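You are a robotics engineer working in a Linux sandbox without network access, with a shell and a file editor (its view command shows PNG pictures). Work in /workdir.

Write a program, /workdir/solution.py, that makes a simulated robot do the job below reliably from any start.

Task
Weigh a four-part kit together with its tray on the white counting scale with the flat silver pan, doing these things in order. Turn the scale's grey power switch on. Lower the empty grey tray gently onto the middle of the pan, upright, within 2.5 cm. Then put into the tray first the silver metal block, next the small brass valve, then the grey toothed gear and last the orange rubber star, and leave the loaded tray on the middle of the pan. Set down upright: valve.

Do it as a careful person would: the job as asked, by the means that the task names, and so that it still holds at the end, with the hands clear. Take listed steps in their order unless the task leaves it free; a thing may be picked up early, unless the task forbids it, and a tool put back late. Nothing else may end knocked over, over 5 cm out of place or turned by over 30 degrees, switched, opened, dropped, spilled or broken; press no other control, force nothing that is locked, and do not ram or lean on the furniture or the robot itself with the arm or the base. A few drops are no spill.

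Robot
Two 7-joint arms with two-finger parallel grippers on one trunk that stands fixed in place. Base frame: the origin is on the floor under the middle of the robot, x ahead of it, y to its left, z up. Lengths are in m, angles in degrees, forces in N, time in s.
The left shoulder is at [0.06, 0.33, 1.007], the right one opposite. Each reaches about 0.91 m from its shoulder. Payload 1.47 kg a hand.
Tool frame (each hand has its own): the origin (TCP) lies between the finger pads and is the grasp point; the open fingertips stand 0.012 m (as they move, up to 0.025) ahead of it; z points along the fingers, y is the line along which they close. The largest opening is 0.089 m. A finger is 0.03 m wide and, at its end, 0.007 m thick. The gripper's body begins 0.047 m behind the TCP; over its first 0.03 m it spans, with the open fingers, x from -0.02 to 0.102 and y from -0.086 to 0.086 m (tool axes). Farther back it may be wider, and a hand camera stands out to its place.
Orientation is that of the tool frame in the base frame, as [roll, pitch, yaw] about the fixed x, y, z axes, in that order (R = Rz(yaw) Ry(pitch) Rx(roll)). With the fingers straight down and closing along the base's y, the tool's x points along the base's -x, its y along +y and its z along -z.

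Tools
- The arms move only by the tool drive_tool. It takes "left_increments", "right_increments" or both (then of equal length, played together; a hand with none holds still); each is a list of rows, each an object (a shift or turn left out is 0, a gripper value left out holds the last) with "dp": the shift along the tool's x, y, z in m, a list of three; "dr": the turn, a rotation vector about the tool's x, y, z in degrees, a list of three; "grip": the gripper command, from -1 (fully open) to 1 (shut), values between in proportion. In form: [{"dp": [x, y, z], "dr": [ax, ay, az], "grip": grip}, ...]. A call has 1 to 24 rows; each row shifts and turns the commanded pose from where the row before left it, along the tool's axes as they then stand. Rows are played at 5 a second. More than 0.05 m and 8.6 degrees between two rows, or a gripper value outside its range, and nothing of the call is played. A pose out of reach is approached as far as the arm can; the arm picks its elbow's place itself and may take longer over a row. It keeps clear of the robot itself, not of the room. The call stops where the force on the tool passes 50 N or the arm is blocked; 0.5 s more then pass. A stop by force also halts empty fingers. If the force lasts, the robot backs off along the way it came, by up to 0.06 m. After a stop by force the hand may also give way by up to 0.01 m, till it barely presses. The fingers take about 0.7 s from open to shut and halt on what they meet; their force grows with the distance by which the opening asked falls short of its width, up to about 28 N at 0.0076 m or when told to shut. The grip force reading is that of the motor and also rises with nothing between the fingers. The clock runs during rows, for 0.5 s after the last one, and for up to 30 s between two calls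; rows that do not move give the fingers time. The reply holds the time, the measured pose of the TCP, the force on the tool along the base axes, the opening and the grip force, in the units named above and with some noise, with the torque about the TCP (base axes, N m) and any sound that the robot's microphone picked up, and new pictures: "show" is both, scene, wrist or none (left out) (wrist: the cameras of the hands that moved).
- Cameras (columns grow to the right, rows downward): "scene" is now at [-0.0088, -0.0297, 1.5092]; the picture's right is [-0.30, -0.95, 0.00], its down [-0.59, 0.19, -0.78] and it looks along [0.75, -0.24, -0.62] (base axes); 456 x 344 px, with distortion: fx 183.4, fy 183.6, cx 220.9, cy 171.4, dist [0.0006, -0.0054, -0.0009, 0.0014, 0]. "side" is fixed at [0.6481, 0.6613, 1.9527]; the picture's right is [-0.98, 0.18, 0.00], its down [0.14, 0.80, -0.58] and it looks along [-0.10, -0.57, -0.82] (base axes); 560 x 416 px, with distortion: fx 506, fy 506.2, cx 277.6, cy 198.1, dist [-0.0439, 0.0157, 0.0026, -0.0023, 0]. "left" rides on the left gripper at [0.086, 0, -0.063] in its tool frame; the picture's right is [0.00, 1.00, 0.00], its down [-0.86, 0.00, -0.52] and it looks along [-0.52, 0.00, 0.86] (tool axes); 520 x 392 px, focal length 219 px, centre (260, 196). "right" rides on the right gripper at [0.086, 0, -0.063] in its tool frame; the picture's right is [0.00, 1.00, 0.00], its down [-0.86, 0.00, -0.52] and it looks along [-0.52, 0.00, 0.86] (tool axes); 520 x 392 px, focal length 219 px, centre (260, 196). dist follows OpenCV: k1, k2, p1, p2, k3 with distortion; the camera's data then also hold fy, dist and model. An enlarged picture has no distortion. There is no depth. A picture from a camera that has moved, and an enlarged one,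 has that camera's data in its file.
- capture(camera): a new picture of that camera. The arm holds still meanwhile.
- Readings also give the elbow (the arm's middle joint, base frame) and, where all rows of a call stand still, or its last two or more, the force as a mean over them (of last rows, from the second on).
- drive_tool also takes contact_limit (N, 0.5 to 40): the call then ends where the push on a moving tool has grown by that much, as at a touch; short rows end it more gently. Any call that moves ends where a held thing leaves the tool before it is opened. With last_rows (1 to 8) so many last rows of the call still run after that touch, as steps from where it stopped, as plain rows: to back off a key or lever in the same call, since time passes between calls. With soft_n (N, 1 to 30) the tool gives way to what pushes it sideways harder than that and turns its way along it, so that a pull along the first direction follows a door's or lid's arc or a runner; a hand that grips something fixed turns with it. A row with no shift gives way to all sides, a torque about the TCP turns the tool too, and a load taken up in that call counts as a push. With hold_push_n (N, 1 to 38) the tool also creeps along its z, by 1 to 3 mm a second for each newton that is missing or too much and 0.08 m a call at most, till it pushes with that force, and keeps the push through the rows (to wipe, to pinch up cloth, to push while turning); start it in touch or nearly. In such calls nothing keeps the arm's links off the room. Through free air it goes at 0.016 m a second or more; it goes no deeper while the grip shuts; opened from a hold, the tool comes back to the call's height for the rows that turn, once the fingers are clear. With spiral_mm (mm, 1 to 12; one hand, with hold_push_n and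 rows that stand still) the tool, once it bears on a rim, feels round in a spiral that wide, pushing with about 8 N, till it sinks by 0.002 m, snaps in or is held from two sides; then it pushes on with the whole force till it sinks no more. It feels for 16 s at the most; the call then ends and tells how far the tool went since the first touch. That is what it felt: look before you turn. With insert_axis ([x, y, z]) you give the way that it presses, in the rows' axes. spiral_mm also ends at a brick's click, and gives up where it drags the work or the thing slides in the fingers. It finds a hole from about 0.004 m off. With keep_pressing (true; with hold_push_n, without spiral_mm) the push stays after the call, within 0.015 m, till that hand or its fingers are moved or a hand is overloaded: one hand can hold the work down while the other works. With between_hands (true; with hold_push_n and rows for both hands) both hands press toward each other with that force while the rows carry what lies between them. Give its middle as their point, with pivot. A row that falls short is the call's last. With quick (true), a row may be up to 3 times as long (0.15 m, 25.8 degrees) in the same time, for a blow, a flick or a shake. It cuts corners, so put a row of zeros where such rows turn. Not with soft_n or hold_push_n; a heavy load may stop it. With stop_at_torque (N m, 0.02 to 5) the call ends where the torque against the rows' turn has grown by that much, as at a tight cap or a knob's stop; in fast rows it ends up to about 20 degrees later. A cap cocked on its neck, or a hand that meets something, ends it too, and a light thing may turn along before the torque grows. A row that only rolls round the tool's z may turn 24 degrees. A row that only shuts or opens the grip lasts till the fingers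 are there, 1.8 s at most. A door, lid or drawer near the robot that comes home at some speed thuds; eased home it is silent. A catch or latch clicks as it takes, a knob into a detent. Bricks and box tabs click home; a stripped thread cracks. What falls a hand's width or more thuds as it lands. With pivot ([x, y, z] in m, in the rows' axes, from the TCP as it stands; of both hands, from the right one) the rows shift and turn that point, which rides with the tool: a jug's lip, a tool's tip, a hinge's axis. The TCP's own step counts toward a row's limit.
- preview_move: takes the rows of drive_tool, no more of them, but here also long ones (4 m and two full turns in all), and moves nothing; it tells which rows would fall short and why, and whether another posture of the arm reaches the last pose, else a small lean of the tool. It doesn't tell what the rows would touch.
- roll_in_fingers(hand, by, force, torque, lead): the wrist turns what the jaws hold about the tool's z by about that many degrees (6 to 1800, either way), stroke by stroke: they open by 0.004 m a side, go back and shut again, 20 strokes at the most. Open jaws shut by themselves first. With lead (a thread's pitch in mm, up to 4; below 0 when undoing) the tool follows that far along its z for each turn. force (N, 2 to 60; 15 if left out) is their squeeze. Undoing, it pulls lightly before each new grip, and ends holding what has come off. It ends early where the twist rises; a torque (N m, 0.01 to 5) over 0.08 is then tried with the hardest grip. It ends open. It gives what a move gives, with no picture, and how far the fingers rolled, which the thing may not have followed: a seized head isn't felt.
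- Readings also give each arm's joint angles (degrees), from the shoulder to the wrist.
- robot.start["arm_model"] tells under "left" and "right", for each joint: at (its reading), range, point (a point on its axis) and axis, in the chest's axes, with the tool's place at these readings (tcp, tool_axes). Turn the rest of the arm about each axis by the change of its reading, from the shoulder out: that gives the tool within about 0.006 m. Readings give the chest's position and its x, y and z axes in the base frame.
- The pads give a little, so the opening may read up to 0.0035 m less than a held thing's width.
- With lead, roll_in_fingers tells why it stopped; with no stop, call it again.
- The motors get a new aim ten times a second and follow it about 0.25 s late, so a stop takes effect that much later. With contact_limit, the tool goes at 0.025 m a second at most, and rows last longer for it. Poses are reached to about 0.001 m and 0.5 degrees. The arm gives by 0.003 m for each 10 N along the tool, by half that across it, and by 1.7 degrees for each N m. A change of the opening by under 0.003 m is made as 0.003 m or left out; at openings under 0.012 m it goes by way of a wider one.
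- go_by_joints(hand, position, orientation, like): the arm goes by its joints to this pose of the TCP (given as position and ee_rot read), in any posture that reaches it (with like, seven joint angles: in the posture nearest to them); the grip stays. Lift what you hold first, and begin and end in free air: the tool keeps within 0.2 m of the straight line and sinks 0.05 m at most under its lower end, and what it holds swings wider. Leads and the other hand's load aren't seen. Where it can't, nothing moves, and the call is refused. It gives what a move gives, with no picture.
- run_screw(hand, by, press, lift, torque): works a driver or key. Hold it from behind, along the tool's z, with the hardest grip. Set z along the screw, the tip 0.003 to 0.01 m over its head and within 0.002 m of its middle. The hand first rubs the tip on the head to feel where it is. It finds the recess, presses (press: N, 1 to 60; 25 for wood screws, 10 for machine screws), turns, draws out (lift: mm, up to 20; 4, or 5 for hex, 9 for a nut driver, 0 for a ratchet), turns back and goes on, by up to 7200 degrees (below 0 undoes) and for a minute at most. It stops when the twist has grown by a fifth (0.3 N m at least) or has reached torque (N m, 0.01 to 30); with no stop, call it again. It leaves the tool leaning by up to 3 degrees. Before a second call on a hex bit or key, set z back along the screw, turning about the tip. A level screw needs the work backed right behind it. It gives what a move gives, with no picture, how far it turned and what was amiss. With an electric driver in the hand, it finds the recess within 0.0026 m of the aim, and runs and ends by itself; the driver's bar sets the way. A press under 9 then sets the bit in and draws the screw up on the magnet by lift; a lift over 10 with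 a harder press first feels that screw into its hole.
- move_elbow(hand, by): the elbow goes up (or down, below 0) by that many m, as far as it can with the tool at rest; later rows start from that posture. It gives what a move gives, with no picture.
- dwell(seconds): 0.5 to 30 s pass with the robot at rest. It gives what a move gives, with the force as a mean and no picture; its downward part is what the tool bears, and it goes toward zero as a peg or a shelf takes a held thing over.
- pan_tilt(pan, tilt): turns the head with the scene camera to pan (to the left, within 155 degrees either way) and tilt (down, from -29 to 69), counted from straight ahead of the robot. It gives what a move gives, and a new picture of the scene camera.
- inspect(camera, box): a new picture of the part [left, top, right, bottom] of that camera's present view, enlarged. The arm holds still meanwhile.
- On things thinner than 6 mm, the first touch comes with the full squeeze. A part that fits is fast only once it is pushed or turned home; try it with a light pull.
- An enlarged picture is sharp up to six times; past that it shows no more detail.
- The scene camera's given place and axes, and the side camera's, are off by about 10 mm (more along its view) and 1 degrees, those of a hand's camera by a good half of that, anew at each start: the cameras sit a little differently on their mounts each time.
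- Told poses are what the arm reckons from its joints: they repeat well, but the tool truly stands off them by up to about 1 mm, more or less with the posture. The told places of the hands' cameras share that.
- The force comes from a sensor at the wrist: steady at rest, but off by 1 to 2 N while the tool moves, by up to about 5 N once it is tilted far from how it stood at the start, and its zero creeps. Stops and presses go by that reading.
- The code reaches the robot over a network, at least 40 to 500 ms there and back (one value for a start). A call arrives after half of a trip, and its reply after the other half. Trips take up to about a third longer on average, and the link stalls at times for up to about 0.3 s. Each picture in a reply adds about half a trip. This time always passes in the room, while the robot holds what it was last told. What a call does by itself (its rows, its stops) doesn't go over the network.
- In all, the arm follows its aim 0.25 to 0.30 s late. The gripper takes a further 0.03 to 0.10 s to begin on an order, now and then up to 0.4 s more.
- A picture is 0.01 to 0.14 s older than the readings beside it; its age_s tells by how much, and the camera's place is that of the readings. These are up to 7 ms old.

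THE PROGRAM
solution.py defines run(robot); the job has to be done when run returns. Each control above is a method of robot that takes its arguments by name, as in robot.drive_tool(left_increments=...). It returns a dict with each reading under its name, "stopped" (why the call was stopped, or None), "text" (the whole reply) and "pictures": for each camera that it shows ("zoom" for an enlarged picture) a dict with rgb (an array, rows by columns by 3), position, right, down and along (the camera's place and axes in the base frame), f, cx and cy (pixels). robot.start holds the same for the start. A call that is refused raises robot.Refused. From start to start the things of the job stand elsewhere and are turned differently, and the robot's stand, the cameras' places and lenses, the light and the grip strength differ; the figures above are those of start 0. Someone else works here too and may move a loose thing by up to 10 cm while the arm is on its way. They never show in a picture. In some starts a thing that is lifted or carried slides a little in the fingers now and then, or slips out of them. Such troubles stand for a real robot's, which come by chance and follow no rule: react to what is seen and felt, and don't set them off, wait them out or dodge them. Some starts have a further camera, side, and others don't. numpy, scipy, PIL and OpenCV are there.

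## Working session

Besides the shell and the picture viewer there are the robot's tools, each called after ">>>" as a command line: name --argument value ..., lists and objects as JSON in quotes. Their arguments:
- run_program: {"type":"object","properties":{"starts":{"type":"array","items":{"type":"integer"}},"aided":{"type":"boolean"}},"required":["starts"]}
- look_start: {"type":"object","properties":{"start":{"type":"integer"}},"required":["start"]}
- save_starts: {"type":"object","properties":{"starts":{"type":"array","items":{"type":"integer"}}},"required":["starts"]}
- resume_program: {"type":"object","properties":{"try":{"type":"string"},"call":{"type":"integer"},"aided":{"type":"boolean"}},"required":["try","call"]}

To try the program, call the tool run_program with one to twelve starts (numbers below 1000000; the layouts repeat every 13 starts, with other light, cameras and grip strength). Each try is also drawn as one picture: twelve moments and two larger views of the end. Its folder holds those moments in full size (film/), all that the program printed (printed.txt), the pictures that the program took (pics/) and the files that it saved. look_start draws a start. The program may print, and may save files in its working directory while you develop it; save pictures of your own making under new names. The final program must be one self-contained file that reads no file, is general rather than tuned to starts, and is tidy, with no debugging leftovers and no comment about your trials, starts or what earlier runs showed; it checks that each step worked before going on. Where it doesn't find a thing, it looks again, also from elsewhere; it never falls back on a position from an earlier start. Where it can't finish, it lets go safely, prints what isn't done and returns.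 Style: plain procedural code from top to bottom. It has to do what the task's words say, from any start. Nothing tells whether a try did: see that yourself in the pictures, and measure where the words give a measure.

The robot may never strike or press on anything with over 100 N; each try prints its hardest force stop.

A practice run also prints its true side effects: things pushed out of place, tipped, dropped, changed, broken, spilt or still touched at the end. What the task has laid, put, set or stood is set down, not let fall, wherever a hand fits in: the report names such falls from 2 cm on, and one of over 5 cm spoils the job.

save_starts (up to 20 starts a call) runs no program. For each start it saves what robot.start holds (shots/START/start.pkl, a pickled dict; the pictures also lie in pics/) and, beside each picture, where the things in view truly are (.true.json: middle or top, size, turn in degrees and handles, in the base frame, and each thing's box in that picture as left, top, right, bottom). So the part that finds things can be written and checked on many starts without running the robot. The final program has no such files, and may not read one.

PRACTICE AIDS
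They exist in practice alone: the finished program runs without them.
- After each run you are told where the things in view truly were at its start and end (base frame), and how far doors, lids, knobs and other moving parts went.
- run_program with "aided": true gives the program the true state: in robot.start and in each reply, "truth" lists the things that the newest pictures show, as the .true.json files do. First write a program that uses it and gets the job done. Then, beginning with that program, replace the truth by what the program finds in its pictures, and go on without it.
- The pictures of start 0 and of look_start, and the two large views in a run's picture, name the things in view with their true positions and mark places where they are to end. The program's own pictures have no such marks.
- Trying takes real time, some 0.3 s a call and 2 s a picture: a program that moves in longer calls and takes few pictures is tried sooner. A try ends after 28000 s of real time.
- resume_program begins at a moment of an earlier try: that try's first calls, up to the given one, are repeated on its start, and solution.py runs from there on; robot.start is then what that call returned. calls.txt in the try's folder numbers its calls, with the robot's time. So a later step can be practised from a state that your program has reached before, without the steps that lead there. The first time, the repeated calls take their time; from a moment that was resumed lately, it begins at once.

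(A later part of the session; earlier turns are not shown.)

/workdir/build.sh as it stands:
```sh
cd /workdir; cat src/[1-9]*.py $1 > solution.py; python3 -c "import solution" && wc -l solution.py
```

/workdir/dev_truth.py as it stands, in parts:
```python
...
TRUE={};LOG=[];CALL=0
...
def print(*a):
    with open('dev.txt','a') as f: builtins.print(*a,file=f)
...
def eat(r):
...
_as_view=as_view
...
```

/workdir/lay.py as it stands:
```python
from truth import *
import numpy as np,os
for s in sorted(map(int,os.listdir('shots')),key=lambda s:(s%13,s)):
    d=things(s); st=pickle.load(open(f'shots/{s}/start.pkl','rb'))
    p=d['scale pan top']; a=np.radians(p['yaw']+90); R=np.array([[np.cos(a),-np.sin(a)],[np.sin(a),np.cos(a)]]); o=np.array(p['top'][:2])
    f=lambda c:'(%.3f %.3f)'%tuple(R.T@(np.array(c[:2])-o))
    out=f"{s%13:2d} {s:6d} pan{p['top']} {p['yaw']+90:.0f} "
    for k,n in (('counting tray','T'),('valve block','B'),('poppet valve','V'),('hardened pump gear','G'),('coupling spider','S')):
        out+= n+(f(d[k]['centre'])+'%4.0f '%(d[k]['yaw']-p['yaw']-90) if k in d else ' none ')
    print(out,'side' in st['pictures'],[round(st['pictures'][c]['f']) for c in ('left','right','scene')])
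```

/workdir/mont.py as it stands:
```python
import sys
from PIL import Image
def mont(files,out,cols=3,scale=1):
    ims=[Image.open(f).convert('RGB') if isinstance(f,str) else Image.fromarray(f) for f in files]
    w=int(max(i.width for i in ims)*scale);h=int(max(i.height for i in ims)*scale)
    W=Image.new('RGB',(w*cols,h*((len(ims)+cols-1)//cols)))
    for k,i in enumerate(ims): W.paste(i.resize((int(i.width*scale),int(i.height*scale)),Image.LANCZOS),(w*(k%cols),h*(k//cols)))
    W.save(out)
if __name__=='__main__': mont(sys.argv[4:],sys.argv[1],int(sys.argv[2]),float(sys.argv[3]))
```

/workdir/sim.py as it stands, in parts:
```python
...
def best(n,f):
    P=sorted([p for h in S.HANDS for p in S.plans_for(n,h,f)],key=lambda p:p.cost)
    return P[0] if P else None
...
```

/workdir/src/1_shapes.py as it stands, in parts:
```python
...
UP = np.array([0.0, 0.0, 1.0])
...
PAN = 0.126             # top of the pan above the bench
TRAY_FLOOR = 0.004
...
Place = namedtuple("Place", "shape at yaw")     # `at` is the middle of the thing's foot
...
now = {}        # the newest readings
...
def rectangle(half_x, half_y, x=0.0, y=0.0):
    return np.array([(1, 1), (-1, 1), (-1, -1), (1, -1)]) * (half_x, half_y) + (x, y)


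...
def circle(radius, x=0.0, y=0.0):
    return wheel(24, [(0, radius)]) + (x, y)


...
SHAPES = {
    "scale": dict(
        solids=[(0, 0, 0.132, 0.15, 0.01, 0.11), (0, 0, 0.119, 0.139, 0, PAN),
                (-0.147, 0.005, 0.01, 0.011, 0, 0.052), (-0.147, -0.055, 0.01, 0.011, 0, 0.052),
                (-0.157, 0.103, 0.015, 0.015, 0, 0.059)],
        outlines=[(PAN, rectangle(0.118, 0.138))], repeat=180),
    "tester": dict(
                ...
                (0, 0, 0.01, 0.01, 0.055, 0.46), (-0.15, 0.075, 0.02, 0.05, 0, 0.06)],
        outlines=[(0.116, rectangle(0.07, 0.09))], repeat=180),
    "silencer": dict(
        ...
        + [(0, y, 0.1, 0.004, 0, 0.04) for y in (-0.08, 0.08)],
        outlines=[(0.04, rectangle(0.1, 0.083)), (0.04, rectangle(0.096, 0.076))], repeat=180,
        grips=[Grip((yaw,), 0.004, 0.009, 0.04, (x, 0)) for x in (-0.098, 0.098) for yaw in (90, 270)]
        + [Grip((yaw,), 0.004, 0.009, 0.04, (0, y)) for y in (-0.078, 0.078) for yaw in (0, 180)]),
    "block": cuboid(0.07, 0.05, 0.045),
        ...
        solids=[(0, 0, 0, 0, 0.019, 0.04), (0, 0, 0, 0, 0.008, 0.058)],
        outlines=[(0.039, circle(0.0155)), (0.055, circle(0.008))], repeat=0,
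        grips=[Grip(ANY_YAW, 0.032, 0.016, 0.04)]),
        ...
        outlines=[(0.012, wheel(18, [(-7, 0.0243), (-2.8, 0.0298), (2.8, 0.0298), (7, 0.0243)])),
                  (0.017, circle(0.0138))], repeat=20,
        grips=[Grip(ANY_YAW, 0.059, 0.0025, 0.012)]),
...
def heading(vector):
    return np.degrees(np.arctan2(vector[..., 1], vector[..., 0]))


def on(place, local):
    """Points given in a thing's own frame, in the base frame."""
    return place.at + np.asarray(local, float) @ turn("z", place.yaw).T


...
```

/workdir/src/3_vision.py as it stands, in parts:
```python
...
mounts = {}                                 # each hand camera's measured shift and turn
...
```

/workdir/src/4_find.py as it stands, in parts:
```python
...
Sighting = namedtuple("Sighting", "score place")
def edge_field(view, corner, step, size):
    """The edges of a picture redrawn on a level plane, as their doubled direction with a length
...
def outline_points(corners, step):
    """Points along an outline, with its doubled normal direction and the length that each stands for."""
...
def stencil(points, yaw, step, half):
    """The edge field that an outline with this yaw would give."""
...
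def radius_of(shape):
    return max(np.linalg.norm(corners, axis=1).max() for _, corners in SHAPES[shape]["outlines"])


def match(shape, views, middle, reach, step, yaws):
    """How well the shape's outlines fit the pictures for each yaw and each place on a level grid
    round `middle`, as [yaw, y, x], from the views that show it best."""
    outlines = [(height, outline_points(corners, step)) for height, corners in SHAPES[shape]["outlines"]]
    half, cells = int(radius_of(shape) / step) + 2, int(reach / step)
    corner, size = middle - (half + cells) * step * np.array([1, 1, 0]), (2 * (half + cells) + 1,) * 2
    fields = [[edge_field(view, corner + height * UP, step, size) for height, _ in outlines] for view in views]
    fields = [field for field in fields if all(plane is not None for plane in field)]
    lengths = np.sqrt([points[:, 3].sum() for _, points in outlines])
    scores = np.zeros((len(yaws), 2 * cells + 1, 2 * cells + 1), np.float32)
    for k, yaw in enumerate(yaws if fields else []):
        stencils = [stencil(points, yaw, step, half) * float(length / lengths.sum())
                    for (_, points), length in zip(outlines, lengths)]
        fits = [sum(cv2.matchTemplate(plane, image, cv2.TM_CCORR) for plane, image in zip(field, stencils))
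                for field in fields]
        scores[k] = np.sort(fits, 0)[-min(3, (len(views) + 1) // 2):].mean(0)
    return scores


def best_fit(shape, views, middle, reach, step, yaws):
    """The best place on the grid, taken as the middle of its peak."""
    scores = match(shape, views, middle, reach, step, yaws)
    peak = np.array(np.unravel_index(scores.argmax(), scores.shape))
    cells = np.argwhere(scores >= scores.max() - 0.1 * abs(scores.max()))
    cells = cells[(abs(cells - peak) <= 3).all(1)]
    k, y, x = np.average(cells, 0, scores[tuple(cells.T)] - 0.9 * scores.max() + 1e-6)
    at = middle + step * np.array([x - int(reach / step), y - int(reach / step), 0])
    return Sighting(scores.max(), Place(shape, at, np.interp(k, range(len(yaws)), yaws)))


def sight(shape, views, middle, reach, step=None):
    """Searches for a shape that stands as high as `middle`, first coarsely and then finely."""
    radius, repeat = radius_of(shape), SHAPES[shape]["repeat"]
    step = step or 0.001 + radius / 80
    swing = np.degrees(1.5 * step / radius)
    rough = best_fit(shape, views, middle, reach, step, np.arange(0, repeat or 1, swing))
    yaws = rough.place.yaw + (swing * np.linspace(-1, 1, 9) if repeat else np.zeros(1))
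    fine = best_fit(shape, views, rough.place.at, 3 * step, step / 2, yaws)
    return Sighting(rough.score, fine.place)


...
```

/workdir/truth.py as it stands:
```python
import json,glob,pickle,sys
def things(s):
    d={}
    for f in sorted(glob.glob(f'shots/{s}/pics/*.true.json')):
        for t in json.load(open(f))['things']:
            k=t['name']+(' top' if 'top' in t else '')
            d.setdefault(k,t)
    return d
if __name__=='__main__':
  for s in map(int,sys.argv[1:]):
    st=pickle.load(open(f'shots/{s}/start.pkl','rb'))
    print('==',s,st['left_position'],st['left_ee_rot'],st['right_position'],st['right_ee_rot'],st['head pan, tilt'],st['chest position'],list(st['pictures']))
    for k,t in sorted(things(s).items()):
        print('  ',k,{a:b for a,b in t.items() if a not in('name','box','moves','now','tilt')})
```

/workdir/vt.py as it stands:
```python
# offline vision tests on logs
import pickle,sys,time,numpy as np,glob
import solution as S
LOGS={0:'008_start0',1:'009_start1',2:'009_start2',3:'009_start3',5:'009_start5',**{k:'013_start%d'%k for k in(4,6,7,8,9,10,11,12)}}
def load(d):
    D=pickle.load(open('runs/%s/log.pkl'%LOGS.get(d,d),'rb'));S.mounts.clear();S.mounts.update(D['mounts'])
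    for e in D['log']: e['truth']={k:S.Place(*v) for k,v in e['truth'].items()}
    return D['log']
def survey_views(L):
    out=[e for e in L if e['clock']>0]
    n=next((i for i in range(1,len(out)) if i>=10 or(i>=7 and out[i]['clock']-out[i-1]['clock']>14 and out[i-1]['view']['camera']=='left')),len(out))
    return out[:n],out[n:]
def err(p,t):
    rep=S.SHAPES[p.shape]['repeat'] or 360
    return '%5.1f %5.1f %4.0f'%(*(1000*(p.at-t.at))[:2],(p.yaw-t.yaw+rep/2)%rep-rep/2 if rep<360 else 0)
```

View /workdir/start0/pics/000_side.png

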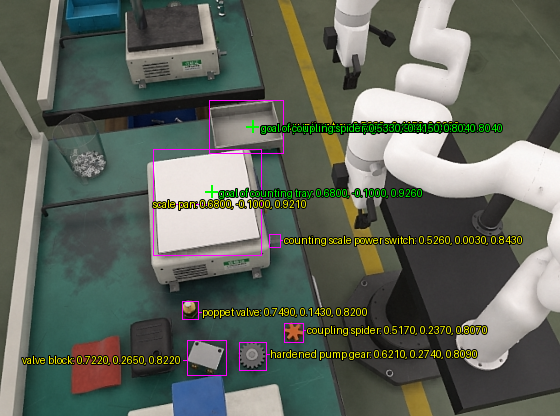

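```bash
cd /workdir && python3 mont.py v/m.png 4 0.85 $(for s in 0 1 2 3 4 5 6 7 8 9 10 11 12 13 14 15; do echo shots/$s/pics/000_scene.png; done) && python3 lay.py | head -40; python3 -c "
import pickle
for s in range(26):
    st=pickle.load(open(f'shots/{s}/start.pkl','rb'));print(s,st['left_position'],st['right_position'],st['head pan, tilt'],st['chest position'],st['chest axes'][0])
"
```

```text
 0      0 pan[0.68, -0.1, 0.926] 0 T(-0.147 -0.315) -90 B(0.042 0.365) 153 V(0.069 0.243)-168 G(-0.059 0.374) 180 S(-0.163 0.337)  91  True [219, 219, 183]
 0     13 pan[0.68, -0.1, 0.926] 0 T(-0.147 -0.315) -90 B(0.042 0.365) 153 V(0.069 0.243)-168 G(-0.059 0.374) 180 S(-0.163 0.337)  91  True [219, 219, 207]
 0   1001 pan[0.68, -0.1, 0.926] 0 T(-0.147 -0.315) -90 B(0.042 0.365) 153 V(0.069 0.243)-168 G(-0.059 0.374) 180 S(-0.163 0.337)  91  True [219, 219, 205]
 0 777777 pan[0.68, -0.1, 0.926] 0 T(-0.147 -0.315) -90 B(0.042 0.365) 153 V(0.069 0.243)-168 G(-0.059 0.374) 180 S(-0.163 0.337)  91  True [219, 219, 230]
 1      1 pan[0.73, -0.05, 0.926] 0 T(0.081 -0.326) -90 B(0.023 0.262) 131 V(-0.210 -0.005)-162 G(-0.129 0.425)   7 S(-0.202 0.345)-154  True [219, 219, 243]
 1     14 pan[0.73, -0.05, 0.926] 0 T(0.081 -0.326) -90 B(0.023 0.262) 131 V(-0.210 -0.005)-162 G(-0.129 0.425)   7 S(-0.202 0.345)-154  True [219, 219, 234]
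 2      2 pan[0.58, -0.25, 0.926] 0 T(-0.094 -0.298) -90 B(-0.206 0.199)  60 V(-0.144 0.460)  98 G(-0.190 0.579)  89 S(0.051 0.199) -54  True [219, 219, 236]
 2     15 pan[0.58, -0.25, 0.926] 0 T(-0.094 -0.298) -90 B(-0.206 0.199)  60 V(-0.144 0.460)  98 G(-0.190 0.579)  89 S(0.051 0.199) -54  True [219, 219, 240]
 3      3 pan[0.481, -0.552, 0.926] -45 T(-0.153 -0.327) -90 B(-0.144 0.354)-124 V(-0.136 0.257)  92 G(-0.163 0.478)  58 S(0.025 0.215) -16  True [219, 219, 198]
 3     16 pan[0.481, -0.552, 0.926] -45 T(-0.153 -0.327) -90 B(-0.144 0.354)-124 V(-0.136 0.257)  92 G(-0.163 0.478)  58 S(0.025 0.215) -16  True [219, 219, 210]
 4      4 pan[0.63, -0.05, 0.926] 0 T(-0.128 -0.253) -90 B(0.082 0.222)-100 V(0.030 0.335) 120 G(-0.149 0.626)-101 S(-0.018 0.215) -47  True [219, 219, 237]
 4     17 pan[0.63, -0.05, 0.926] 0 T(-0.128 -0.253) -90 B(0.082 0.222)-100 V(0.030 0.335) 120 G(-0.149 0.626)-101 S(-0.018 0.215) -47  True [219, 219, 221]
 5      5 pan[0.68, -0.05, 0.926] 0 T(0.062 -0.338) -90 B(-0.156 0.198)-127 V(-0.070 0.215) -53 G(-0.215 0.405) -14 S(0.039 0.260)-109  True [219, 219, 226]
 5     18 pan[0.68, -0.05, 0.926] 0 T(0.062 -0.338) -90 B(-0.156 0.198)-127 V(-0.070 0.215) -53 G(-0.215 0.405) -14 S(0.039 0.260)-109  True [219, 219, 247]
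 6      6 pan[0.481, -0.552, 0.926] -45 T(0.070 -0.291) -90 B(-0.006 0.427) -26 V(-0.151 0.253)  31 G(-0.216 0.412) 183 S(0.034 0.236) -56  True [219, 219, 183]
 6     19 pan[0.481, -0.552, 0.926] -45 T(0.069 -0.291) -90 B(-0.006 0.427) -26 V(-0.151 0.253)  31 G(-0.216 0.412) 183 S(0.034 0.236) -56  True [219, 219, 219]
 7      7 pan[0.48, -0.25, 0.926] 0 T(-0.099 -0.311) -90 B(0.070 0.423)-140 V(-0.170 0.040)  45 G(-0.104 0.193) -48 S(-0.109 0.390)-131  True [219, 219, 237]
 7     20 pan[0.48, -0.25, 0.926] 0 T(-0.099 -0.311) -90 B(0.070 0.423)-140 V(-0.170 0.040)  45 G(-0.104 0.193) -48 S(-0.109 0.390)-131  True [219, 219, 214]
 7  54321 pan[0.48, -0.25, 0.926] 0 T(-0.099 -0.311) -90 B(0.070 0.423)-140 V(-0.170 0.040)  45 G(-0.104 0.193) -48 S(-0.109 0.390)-131  True [219, 219, 191]
 8      8 pan[0.63, -0.05, 0.926] 0 T(0.016 -0.242) -90 B(-0.148 0.523)-146 V(-0.088 0.193)  70 G(0.025 0.312)-170 S(-0.065 0.344) 165  True [219, 219, 206]
 8     21 pan[0.63, -0.05, 0.926] 0 T(0.016 -0.242) -90 B(-0.148 0.523)-146 V(-0.088 0.193)  70 G(0.025 0.312)-170 S(-0.065 0.344) 165  True [219, 219, 238]
 9      9 pan[0.63, -0.1, 0.926] 0 T(0.090 -0.328) -90 B(-0.054 0.355) -27 V(-0.218 0.436) -46 G(-0.016 0.227)-157 S(0.035 0.385) -81  True [219, 219, 225]
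 9     22 pan[0.63, -0.1, 0.926] 0 T(0.090 -0.328) -90 B(-0.054 0.355) -27 V(-0.218 0.436) -46 G(-0.016 0.227)-157 S(0.035 0.385) -81  True [219, 219, 239]
10     10 pan[0.63, -0.1, 0.926] 0 T(-0.037 -0.242) -90 B(-0.122 0.427)-143 V(-0.002 0.202)  87 G(-0.218 0.360)  90 S(-0.162 0.257)  -9  True [219, 219, 184]
10     23 pan[0.63, -0.1, 0.926] 0 T(-0.037 -0.242) -90 B(-0.122 0.427)-143 V(-0.002 0.202)  87 G(-0.218 0.360)  90 S(-0.162 0.257)  -9  True [219, 219, 223]
11     11 pan[0.481, -0.552, 0.926] -45 T(0.098 -0.240) -90 B(-0.146 0.431) -70 V(-0.153 0.185) 103 G(-0.163 0.591) 180 S(-0.039 0.244) 141  True [219, 219, 238]
11     24 pan[0.481, -0.552, 0.926] -45 T(0.098 -0.240) -90 B(-0.146 0.431) -70 V(-0.153 0.185) 103 G(-0.163 0.591) 180 S(-0.039 0.244) 141  True [219, 219, 232]
12     12 pan[0.68, -0.05, 0.926] 0 T(0.038 -0.310) -90 B(-0.130 0.231)  13 V(0.043 0.319) -69 G(-0.131 0.488)-171 S(0.119 0.203)   1  True [219, 219, 226]
12     25 pan[0.68, -0.05, 0.926] 0 T(0.038 -0.310) -90 B(-0.130 0.231)  13 V(0.043 0.319) -69 G(-0.131 0.488)-171 S(0.119 0.203)   1  True [219, 219, 246]
12   1000 pan[0.68, -0.05, 0.926] 0 T(0.038 -0.310) -90 B(-0.130 0.231)  13 V(0.043 0.319) -69 G(-0.131 0.488)-171 S(0.119 0.203)   1  True [219, 219, 199]
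0 [0.3753, 0.1113, 1.1214] [0.3075, -0.243, 1.1527] [-17.7, 38.5] [-0.0001, 0.0002, 1.007] [1.0, 0.0004, 0.0]
1 [0.3685, 0.1328, 1.1478] [0.3368, -0.1991, 1.1282] [2.9, 49.1] [0.0, 0.0, 1.0068] [1.0, 0.0004, 0.0]
2 [0.3197, -0.0159, 1.1919] [0.3052, -0.3859, 1.1523] [-11.2, 48.5] [0.0003, -0.0, 1.0069] [1.0, 0.0, 0.0]
3 [0.3194, -0.0194, 1.182] [0.3509, -0.407, 1.1075] [-47.7, 55.4] [0.0001, 0.0001, 1.0069] [1.0, -0.0002, 0.0]
4 [0.364, 0.1443, 1.211] [0.3692, -0.1312, 1.1593] [8.8, 43.2] [0.0001, 0.0001, 1.007] [1.0, 0.0, 0.0]
5 [0.3769, 0.1061, 1.1802] [0.3424, -0.1898, 1.143] [0.0, 52.1] [0.0002, 0.0003, 1.0071] [1.0, 0.0004, 0.0]
6 [0.3907, -0.0267, 1.0858] [0.3333, -0.3624, 1.206] [-30.5, 52.5] [0.0001, 0.0001, 1.007] [1.0, 0.0, 0.0]
7 [0.3192, -0.0296, 1.1771] [0.3894, -0.4149, 1.189] [-21.3, 50.0] [-0.0001, 0.0001, 1.007] [1.0, 0.0004, 0.0]
8 [0.3773, 0.1055, 1.1384] [0.3686, -0.1321, 1.1511] [3.6, 43.1] [0.0, 0.0001, 1.007] [1.0, 0.0, 0.0]
9 [0.3814, 0.0908, 1.1761] [0.3727, -0.2744, 1.1121] [4.0, 49.3] [-0.0001, -0.0, 1.0071] [1.0, 0.0004, 0.0]
10 [0.3725, 0.1201, 1.1831] [0.3237, -0.2195, 1.1458] [-0.7, 39.7] [0.0, 0.0001, 1.007] [1.0, 0.0004, 0.0]
11 [0.3847, -0.0736, 1.1199] [0.3889, -0.5304, 1.146] [-33.4, 38.6] [-0.0, -0.0, 1.0069] [1.0, -0.0002, 0.0]
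12 [0.37, 0.1289, 1.1853] [0.3381, -0.1976, 1.2095] [-3.4, 48.4] [0.0001, -0.0, 1.0069] [1.0, 0.0004, 0.0]
13 [0.3827, 0.0837, 1.1829] [0.3721, -0.2753, 1.1254] [-14.6, 40.4] [0.0, -0.0001, 1.007] [1.0, 0.0004, 0.0]
14 [0.3644, 0.1426, 1.1778] [0.3501, -0.1763, 1.1601] [1.5, 43.9] [-0.0, -0.0, 1.007] [1.0, 0.0004, 0.0]
15 [0.3177, -0.0382, 1.1789] [0.3599, -0.4658, 1.1848] [-9.9, 47.9] [0.0001, 0.0001, 1.0071] [1.0, 0.0004, 0.0]
16 [0.391, -0.0204, 1.1464] [0.2878, -0.4224, 1.1996] [-36.1, 40.0] [-0.0, 0.0001, 1.0071] [1.0, -0.0002, 0.0]
17 [0.3654, 0.141, 1.1307] [0.3681, -0.1345, 1.1161] [5.4, 57.3] [0.0001, 0.0001, 1.0071] [1.0, 0.0, 0.0]
18 [0.372, 0.1216, 1.1382] [0.3248, -0.219, 1.1687] [-3.9, 47.2] [0.0001, -0.0, 1.0069] [1.0, 0.0004, 0.0]
19 [0.3196, -0.0237, 1.167] [0.2967, -0.4245, 1.1992] [-33.0, 45.0] [0.0, -0.0, 1.007] [1.0, -0.0002, 0.0]
20 [0.3884, -0.0496, 1.086] [0.3555, -0.5331, 1.1293] [-17.1, 54.3] [0.0001, 0.0, 1.0071] [1.0, 0.0, 0.0]
21 [0.3532, 0.1696, 1.1642] [0.3598, -0.1544, 1.1325] [10.6, 43.7] [-0.0002, -0.0, 1.0071] [1.0, 0.0004, 0.0]
22 [0.3802, 0.0934, 1.1813] [0.3437, -0.1876, 1.1605] [-3.6, 43.5] [-0.0001, -0.0001, 1.007] [1.0, 0.0004, 0.0]
23 [0.3792, 0.0969, 1.1416] [0.3334, -0.2056, 1.1274] [2.2, 46.6] [0.0, 0.0, 1.0071] [1.0, 0.0004, 0.0]
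24 [0.3146, -0.0608, 1.1604] [0.3574, -0.3848, 1.1993] [-31.7, 38.4] [0.0, 0.0001, 1.0072] [1.0, -0.0002, 0.0]
25 [0.3659, 0.1408, 1.2062] [0.3338, -0.204, 1.1994] [-0.1, 42.0] [-0.0001, 0.0, 1.0069] [1.0, 0.0004, 0.0]
```

View /workdir/v/m.png

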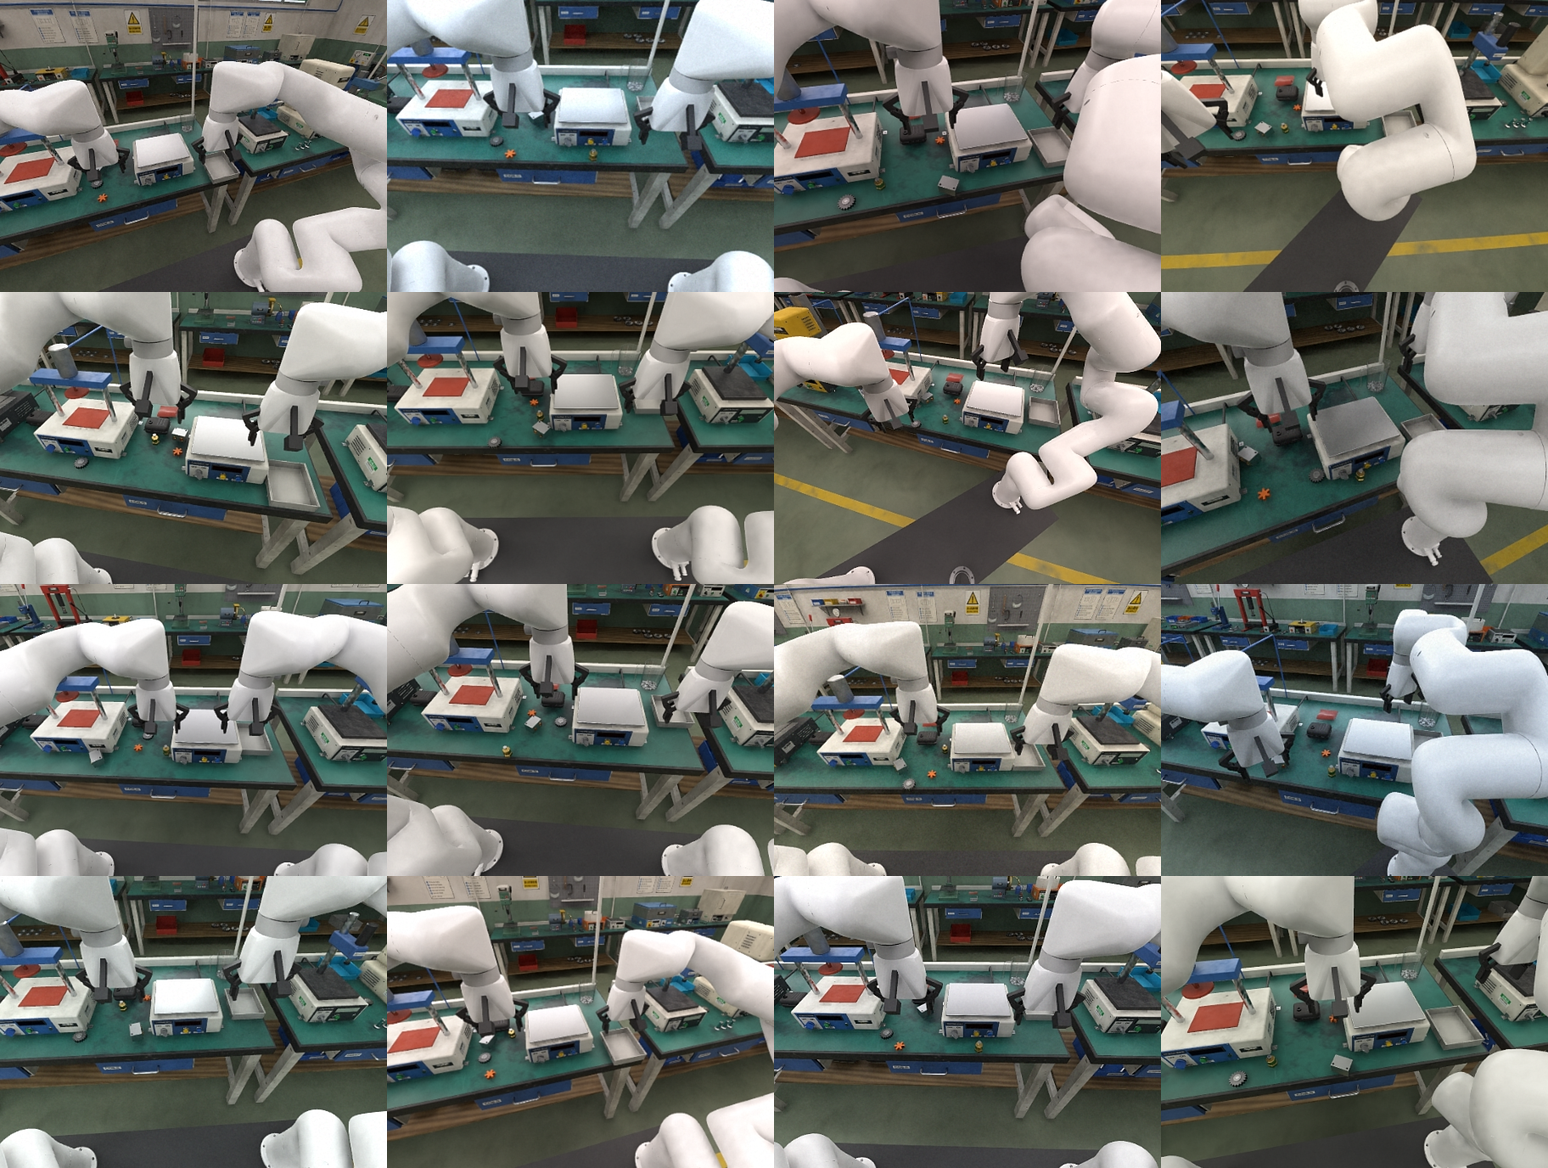

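```bash
cd /workdir && python3 - <<'EOF'
import re
p='src/1_shapes.py';s=open(p).read()
s=s.replace('''        outlines=[(PAN, rectangle(0.118, 0.138))], repeat=180),''','''        outlines=[(PAN, rectangle(0.119, 0.139))]
        + [(0.003, rectangle(0.0115, 0.0105, x, y)) for x in (-0.1035, 0.1035) for y in (-0.1705, 0.1705)],
        repeat=180, deck=(0.14, 0.16, PAN)),''')
s=s.replace('''        outlines=[(0.116, rectangle(0.07, 0.09))], repeat=180),''','''        outlines=[(0.114, rectangle(0.07, 0.09)), (0.003, rectangle(0.149, 0.189, 0.009))],
        repeat=180, deck=(0.15, 0.19, 0.112)),''')
s=s.replace('''(0.04, rectangle(0.096, 0.076))], repeat=180,
''','''(0.04, rectangle(0.096, 0.076))],
        repeat=180, deck=(0.096, 0.076, TRAY_FLOOR),
''')
s=s.replace("outlines=[(0.039, circle(0.0155)), (0.055, circle(0.008))]","outlines=[(0.04, circle(0.0147)), (0.056, circle(0.0076))]")
s=s.replace("(0.017, circle(0.0138))]","(0.018, circle(0.0135))]")
open(p,'w').write(s)
p='src/4_find.py';s=open(p).read()
a=s.index('def match(')
s=s[:a]+'''def match(shape, views, middle, reach, step, yaws):
    """How well the shape fits the pictures for each yaw and each place on a level grid round
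    `middle`, as [yaw, y, x]. Each outline is judged by the views that show it best."""
    outlines = [(height, outline_points(corners, step)) for height, corners in SHAPES[shape]["outlines"]]
    half, cells = int(radius_of(shape) / step) + 2, int(reach / step)
    corner, size = middle - (half + cells) * step * np.array([1, 1, 0]), (2 * (half + cells) + 1,) * 2
    fields = {height: [edge_field(view, corner + height * UP, step, size) for view in views]
              for height in dict(outlines)}
    weights = np.sqrt([points[:, 3].sum() for _, points in outlines])
    scores = np.zeros((len(yaws), 2 * cells + 1, 2 * cells + 1), np.float32)
    witnesses = min(3, (len(views) + 1) // 2)
    for (k, yaw), ((height, points), weight) in itertools.product(enumerate(yaws), zip(outlines, weights)):
        image = stencil(points, yaw, step, half)
        fits = [cv2.matchTemplate(field, image, cv2.TM_CCORR) for field in fields[height] if field is not None]
        if fits:
            scores[k] += np.sort(fits, 0)[-witnesses:].sum(0) * weight / weights.sum() / witnesses
    return scores


def best_fit(shape, views, middle, reach, step, yaws, allowed=None):
    """The best allowed place on the grid, taken as the middle of its peak."""
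    scores = match(shape, views, middle, reach, step, yaws)
    steps = step * np.arange(-int(reach / step), int(reach / step) + 1)
    if allowed:
        scores *= allowed(middle + np.dstack(np.meshgrid(steps, steps, [0])))
    peak = np.array(np.unravel_index(scores.argmax(), scores.shape))
    cells = np.argwhere(scores >= scores.max() - 0.1 * abs(scores.max()))
    cells = cells[(abs(cells - peak) <= 3).all(1)]
    k, y, x = np.average(cells, 0, scores[tuple(cells.T)] - 0.9 * scores.max() + 1e-6)
    at = middle + (steps[0] + step * x, steps[0] + step * y, 0)
    return Sighting(scores.max(), Place(shape, at, np.interp(k, range(len(yaws)), yaws)))


def sight(shape, views, middle, reach, allowed=None, step=None, finest=0.001):
    """Searches for a shape that stands as high as `middle`, first coarsely and then finely. Of the
    yaws that look the same it gives the one that faces away from the robot."""
    radius, repeat = radius_of(shape), SHAPES[shape]["repeat"]
    step = step or 0.001 + radius / 80
    swing = np.degrees(1.5 * step / radius)
    yaws = heading(middle) - repeat / 2 + np.arange(0, repeat or 1, swing)
    score, place = best_fit(shape, views, middle, reach, step, yaws, allowed)
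    while step > finest:
        yaws = place.yaw + (swing * np.linspace(-1, 1, 9) if repeat else np.zeros(1))
        place = best_fit(shape, views, place.at, 3 * step, step / 2, yaws).place
        step, swing = step / 2, swing / 2
    return Sighting(score, place)


def locate(name, views, around=None, reach=0.13):
    pass

'''
open(p,'w').write(s)
EOF
sh build.sh dev_truth.py
cat > t2.py <<'EOF'
from vt import *
import os
from truth import things
from multiprocessing import Pool
S.cv2.setNumThreads(1)
def one(s):
    st=pickle.load(open(f'shots/{s}/start.pkl','rb'));S.now.update(st);S.TRUE.clear();S.mounts.clear();S.eat({'truth':list(things(s).values())})
    out='%6d '%s
    for cams in (('scene','left','right'),('scene','left','right','side')):
        V=[S._as_view(st['pictures'][c],c) for c in cams if c in st['pictures']]
        t=time.time();mid=np.array([.55,0,.8]);T=S.TRUE['scale']
        r=S.sight('scale',V,mid,.8,step=.008,finest=.004)
        f=S.sight('scale',V,mid,.8,allowed=lambda p:np.linalg.norm(p-T.at,axis=-1)>.06,step=.008,finest=.01)
        te=S.sight('tester',V,S.on(r.place,(0,.6,0)),.3,step=.008,finest=.004)
        out+='| %.2f %s false %.2f  tester %.2f %s %.0fs'%(r.score,err(r.place,T),f.score,te.score,err(te.place,S.TRUE['tester']),time.time()-t)
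    return out
if __name__=='__main__':
    with Pool(2) as p:
        for o in p.imap(one,sorted(map(int,os.listdir('shots')))): print(o,flush=True)
EOF
time python3 t2.py
```

```text
1042 solution.py
     0 | 0.21  36.4   4.0   -0 false 0.13  tester 0.19  38.8  12.9    1 10s| 0.28  37.5   4.3    0 false 0.17  tester 0.18  38.5  12.6    1 12s
     1 | 0.17  -6.8   1.2    1 false 0.13  tester 0.19 -22.3  10.7    2 10s| 0.28  -4.9   2.0    0 false 0.18  tester 0.20 -23.3  10.4    2 12s
     2 | 0.19  -1.1   4.3    0 false 0.16  tester 0.30  -3.2   3.5    0 10s| 0.26  -0.1   4.3   -0 false 0.18  tester 0.31  -3.4   3.4    0 12s
     3 | 0.16  -0.7   3.2   -0 false 0.13  tester 0.15 -288.0 -158.4  -90 10s| 0.27   0.3  -3.1    0 false 0.14  tester 0.17 -289.9 -159.2  -89 12s
     4 | 0.21   4.3  -5.0   -0 false 0.17  tester 0.31   2.0  -9.0    0 10s| 0.27   4.0  -4.8   -0 false 0.18  tester 0.36   3.6  -8.8    0 12s
     5 | 0.19   2.0  -3.1   -0 false 0.15  tester 0.26  11.0  -3.6    1 10s| 0.23   3.1   9.7    0 false 0.20  tester 0.27  12.2  -2.3    1 12s
     6 | 0.15 258.4 140.7   -2 false 0.15  tester 0.15 157.7 -34.1   -0 10s| 0.17  15.5  10.5    0 false 0.16  tester 0.18 -57.8 -308.1  -89 12s
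     7 | 0.25   2.0  -5.9    0 false 0.16  tester 0.22   2.0  -1.2    1 10s| 0.29   4.6  -5.1    1 false 0.19  tester 0.22   2.0  -1.1    1 12s
     8 | 0.18   4.0  -0.9    1 false 0.13  tester 0.22  -0.5   6.9    2 9s| 0.25   3.5  -1.6    1 false 0.17  tester 0.28   9.8   7.1    0 11s
     9 | 0.20   0.0  -1.0    0 false 0.14  tester 0.22  -3.1 -14.2    1 9s| 0.29   3.1   3.3    1 false 0.18  tester 0.24  -3.0   2.9    2 12s
    10 | 0.19  -2.4   3.1    0 false 0.14  tester 0.20  11.4 -11.4   -1 9s| 0.25   1.6 -14.6   -0 false 0.17  tester 0.23  -2.6  -4.4    0 12s
    11 | 0.22 -13.2   9.4   -0 false 0.12  tester 0.15 -378.2 247.6    0 9s| 0.22 -13.8   8.9   -1 false 0.15  tester 0.23  25.4   0.1    1 12s
    12 | 0.19 -21.9  11.5    0 false 0.16  tester 0.20 -24.9  -0.6   -2 9s| 0.22  14.0   8.8    0 false 0.17  tester 0.23  -3.3  -7.5    0 12s
    13 | 0.23  -2.0  -1.7   -0 false 0.13  tester 0.19   8.7  -9.5   -1 10s| 0.29  -1.8  -0.5   -1 false 0.19  tester 0.21   9.1  -9.0   -1 12s
    14 | 0.17   4.5  -4.8   -0 false 0.13  tester 0.19  16.9  -0.9    0 10s| 0.26  -4.0  -8.0    1 false 0.16  tester 0.18  16.2   0.5    1 12s
    15 | 0.16  -5.0   9.0    0 false 0.15  tester 0.26  -1.5 -11.0   -2 10s| 0.27   6.0   8.7    1 false 0.16  tester 0.27  -1.2 -11.4   -1 12s
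    16 | 0.14 282.3 153.4    2 false 0.14  tester 0.14  16.6   4.1    1 9s| 0.21  15.5  -2.0    0 false 0.16  tester 0.17 -320.4 -200.7   90 12s
    17 | 0.19  -8.0  -3.0   -0 false 0.14  tester 0.18   9.3  14.0    1 9s| 0.27  12.4  11.9    0 false 0.19  tester 0.21   5.5  12.9    1 12s
    18 | 0.18  -6.4  -1.9    2 false 0.12  tester 0.19 -13.2 -11.1    1 10s| 0.19  -8.0  29.9   -1 false 0.17  tester 0.18 -13.3 -11.4    1 12s
    19 | 0.16   5.0   5.9    1 false 0.14  tester 0.15 -179.4 -218.6  -89 9s| 0.24   2.3  11.7    0 false 0.16  tester 0.23   2.0  15.1    1 12s
    20 | 0.20  -7.6  -6.6   -1 false 0.15  tester 0.20  -4.4 -12.5   -1 10s| 0.26  -8.5  -7.0   -1 false 0.17  tester 0.21  -4.9 -13.4   -0 12s
    21 | 0.18  -4.3   5.3   -5 false 0.14  tester 0.22   8.0  10.7   -0 10s| 0.23   5.3  -6.0    0 false 0.17  tester 0.23   8.9  10.9   -1 12s
    22 | 0.21   0.8   2.4    1 false 0.16  tester 0.27  -5.2   1.2    1 9s| 0.25   2.6  -2.9    1 false 0.17  tester 0.28  -3.9   1.4    1 12s
    23 | 0.20 -19.8 -18.4   -1 false 0.14  tester 0.21 -29.2 -17.2    2 9s| 0.28   0.4   7.5    1 false 0.17  tester 0.21 -29.4 -17.9    1 12s
    24 | 0.13   1.8   9.2    0 false 0.12  tester 0.14 -167.8 -266.3   90 9s| 0.19   8.4   0.4   -0 false 0.18  tester 0.24   4.0  -2.3    0 12s
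    25 | 0.18  -6.9   4.8    0 false 0.14  tester 0.25   2.6  22.9    1 9s| 0.26  12.9  17.9    2 false 0.18  tester 0.25   2.8  22.8    1 12s
  1000 | 0.24   2.0  -6.9   -0 false 0.16  tester 0.17 101.9  93.0    2 9s| 0.25   3.1  -6.8   -0 false 0.18  tester 0.17 -89.1 -366.3   90 11s
  1001 | 0.18  -6.0   2.7    0 false 0.14  tester 0.19 110.0  96.1  -90 9s| 0.25  -5.8   1.0    0 false 0.17  tester 0.19  65.5  66.7    0 11s
 54321 | 0.20   9.4  -1.1   -0 false 0.18  tester 0.19  25.3  -9.1   -1 8s| 0.22  -6.0 -33.2   88 false 0.18  tester 0.19 253.8 -715.8   -1 10s
777777 | 0.20  -2.0   1.6   -1 false 0.15  tester 0.18  11.0  -1.3   -0 8s| 0.26  19.8  -4.3    0 false 0.18  tester 0.21   8.2  29.5    1 10s
real	5m21.050s
user	10m33.735s
sys	0m0.278s
```

```bash
cd /workdir && python3 mont.py v/m.png 6 0.5 $(for s in 0 1 2 3 6 7 11 16 19 24; do echo shots/$s/pics/000_left.png shots/$s/pics/000_right.png shots/$s/pics/000_scene.png; done)
```

```text
(no output)
```

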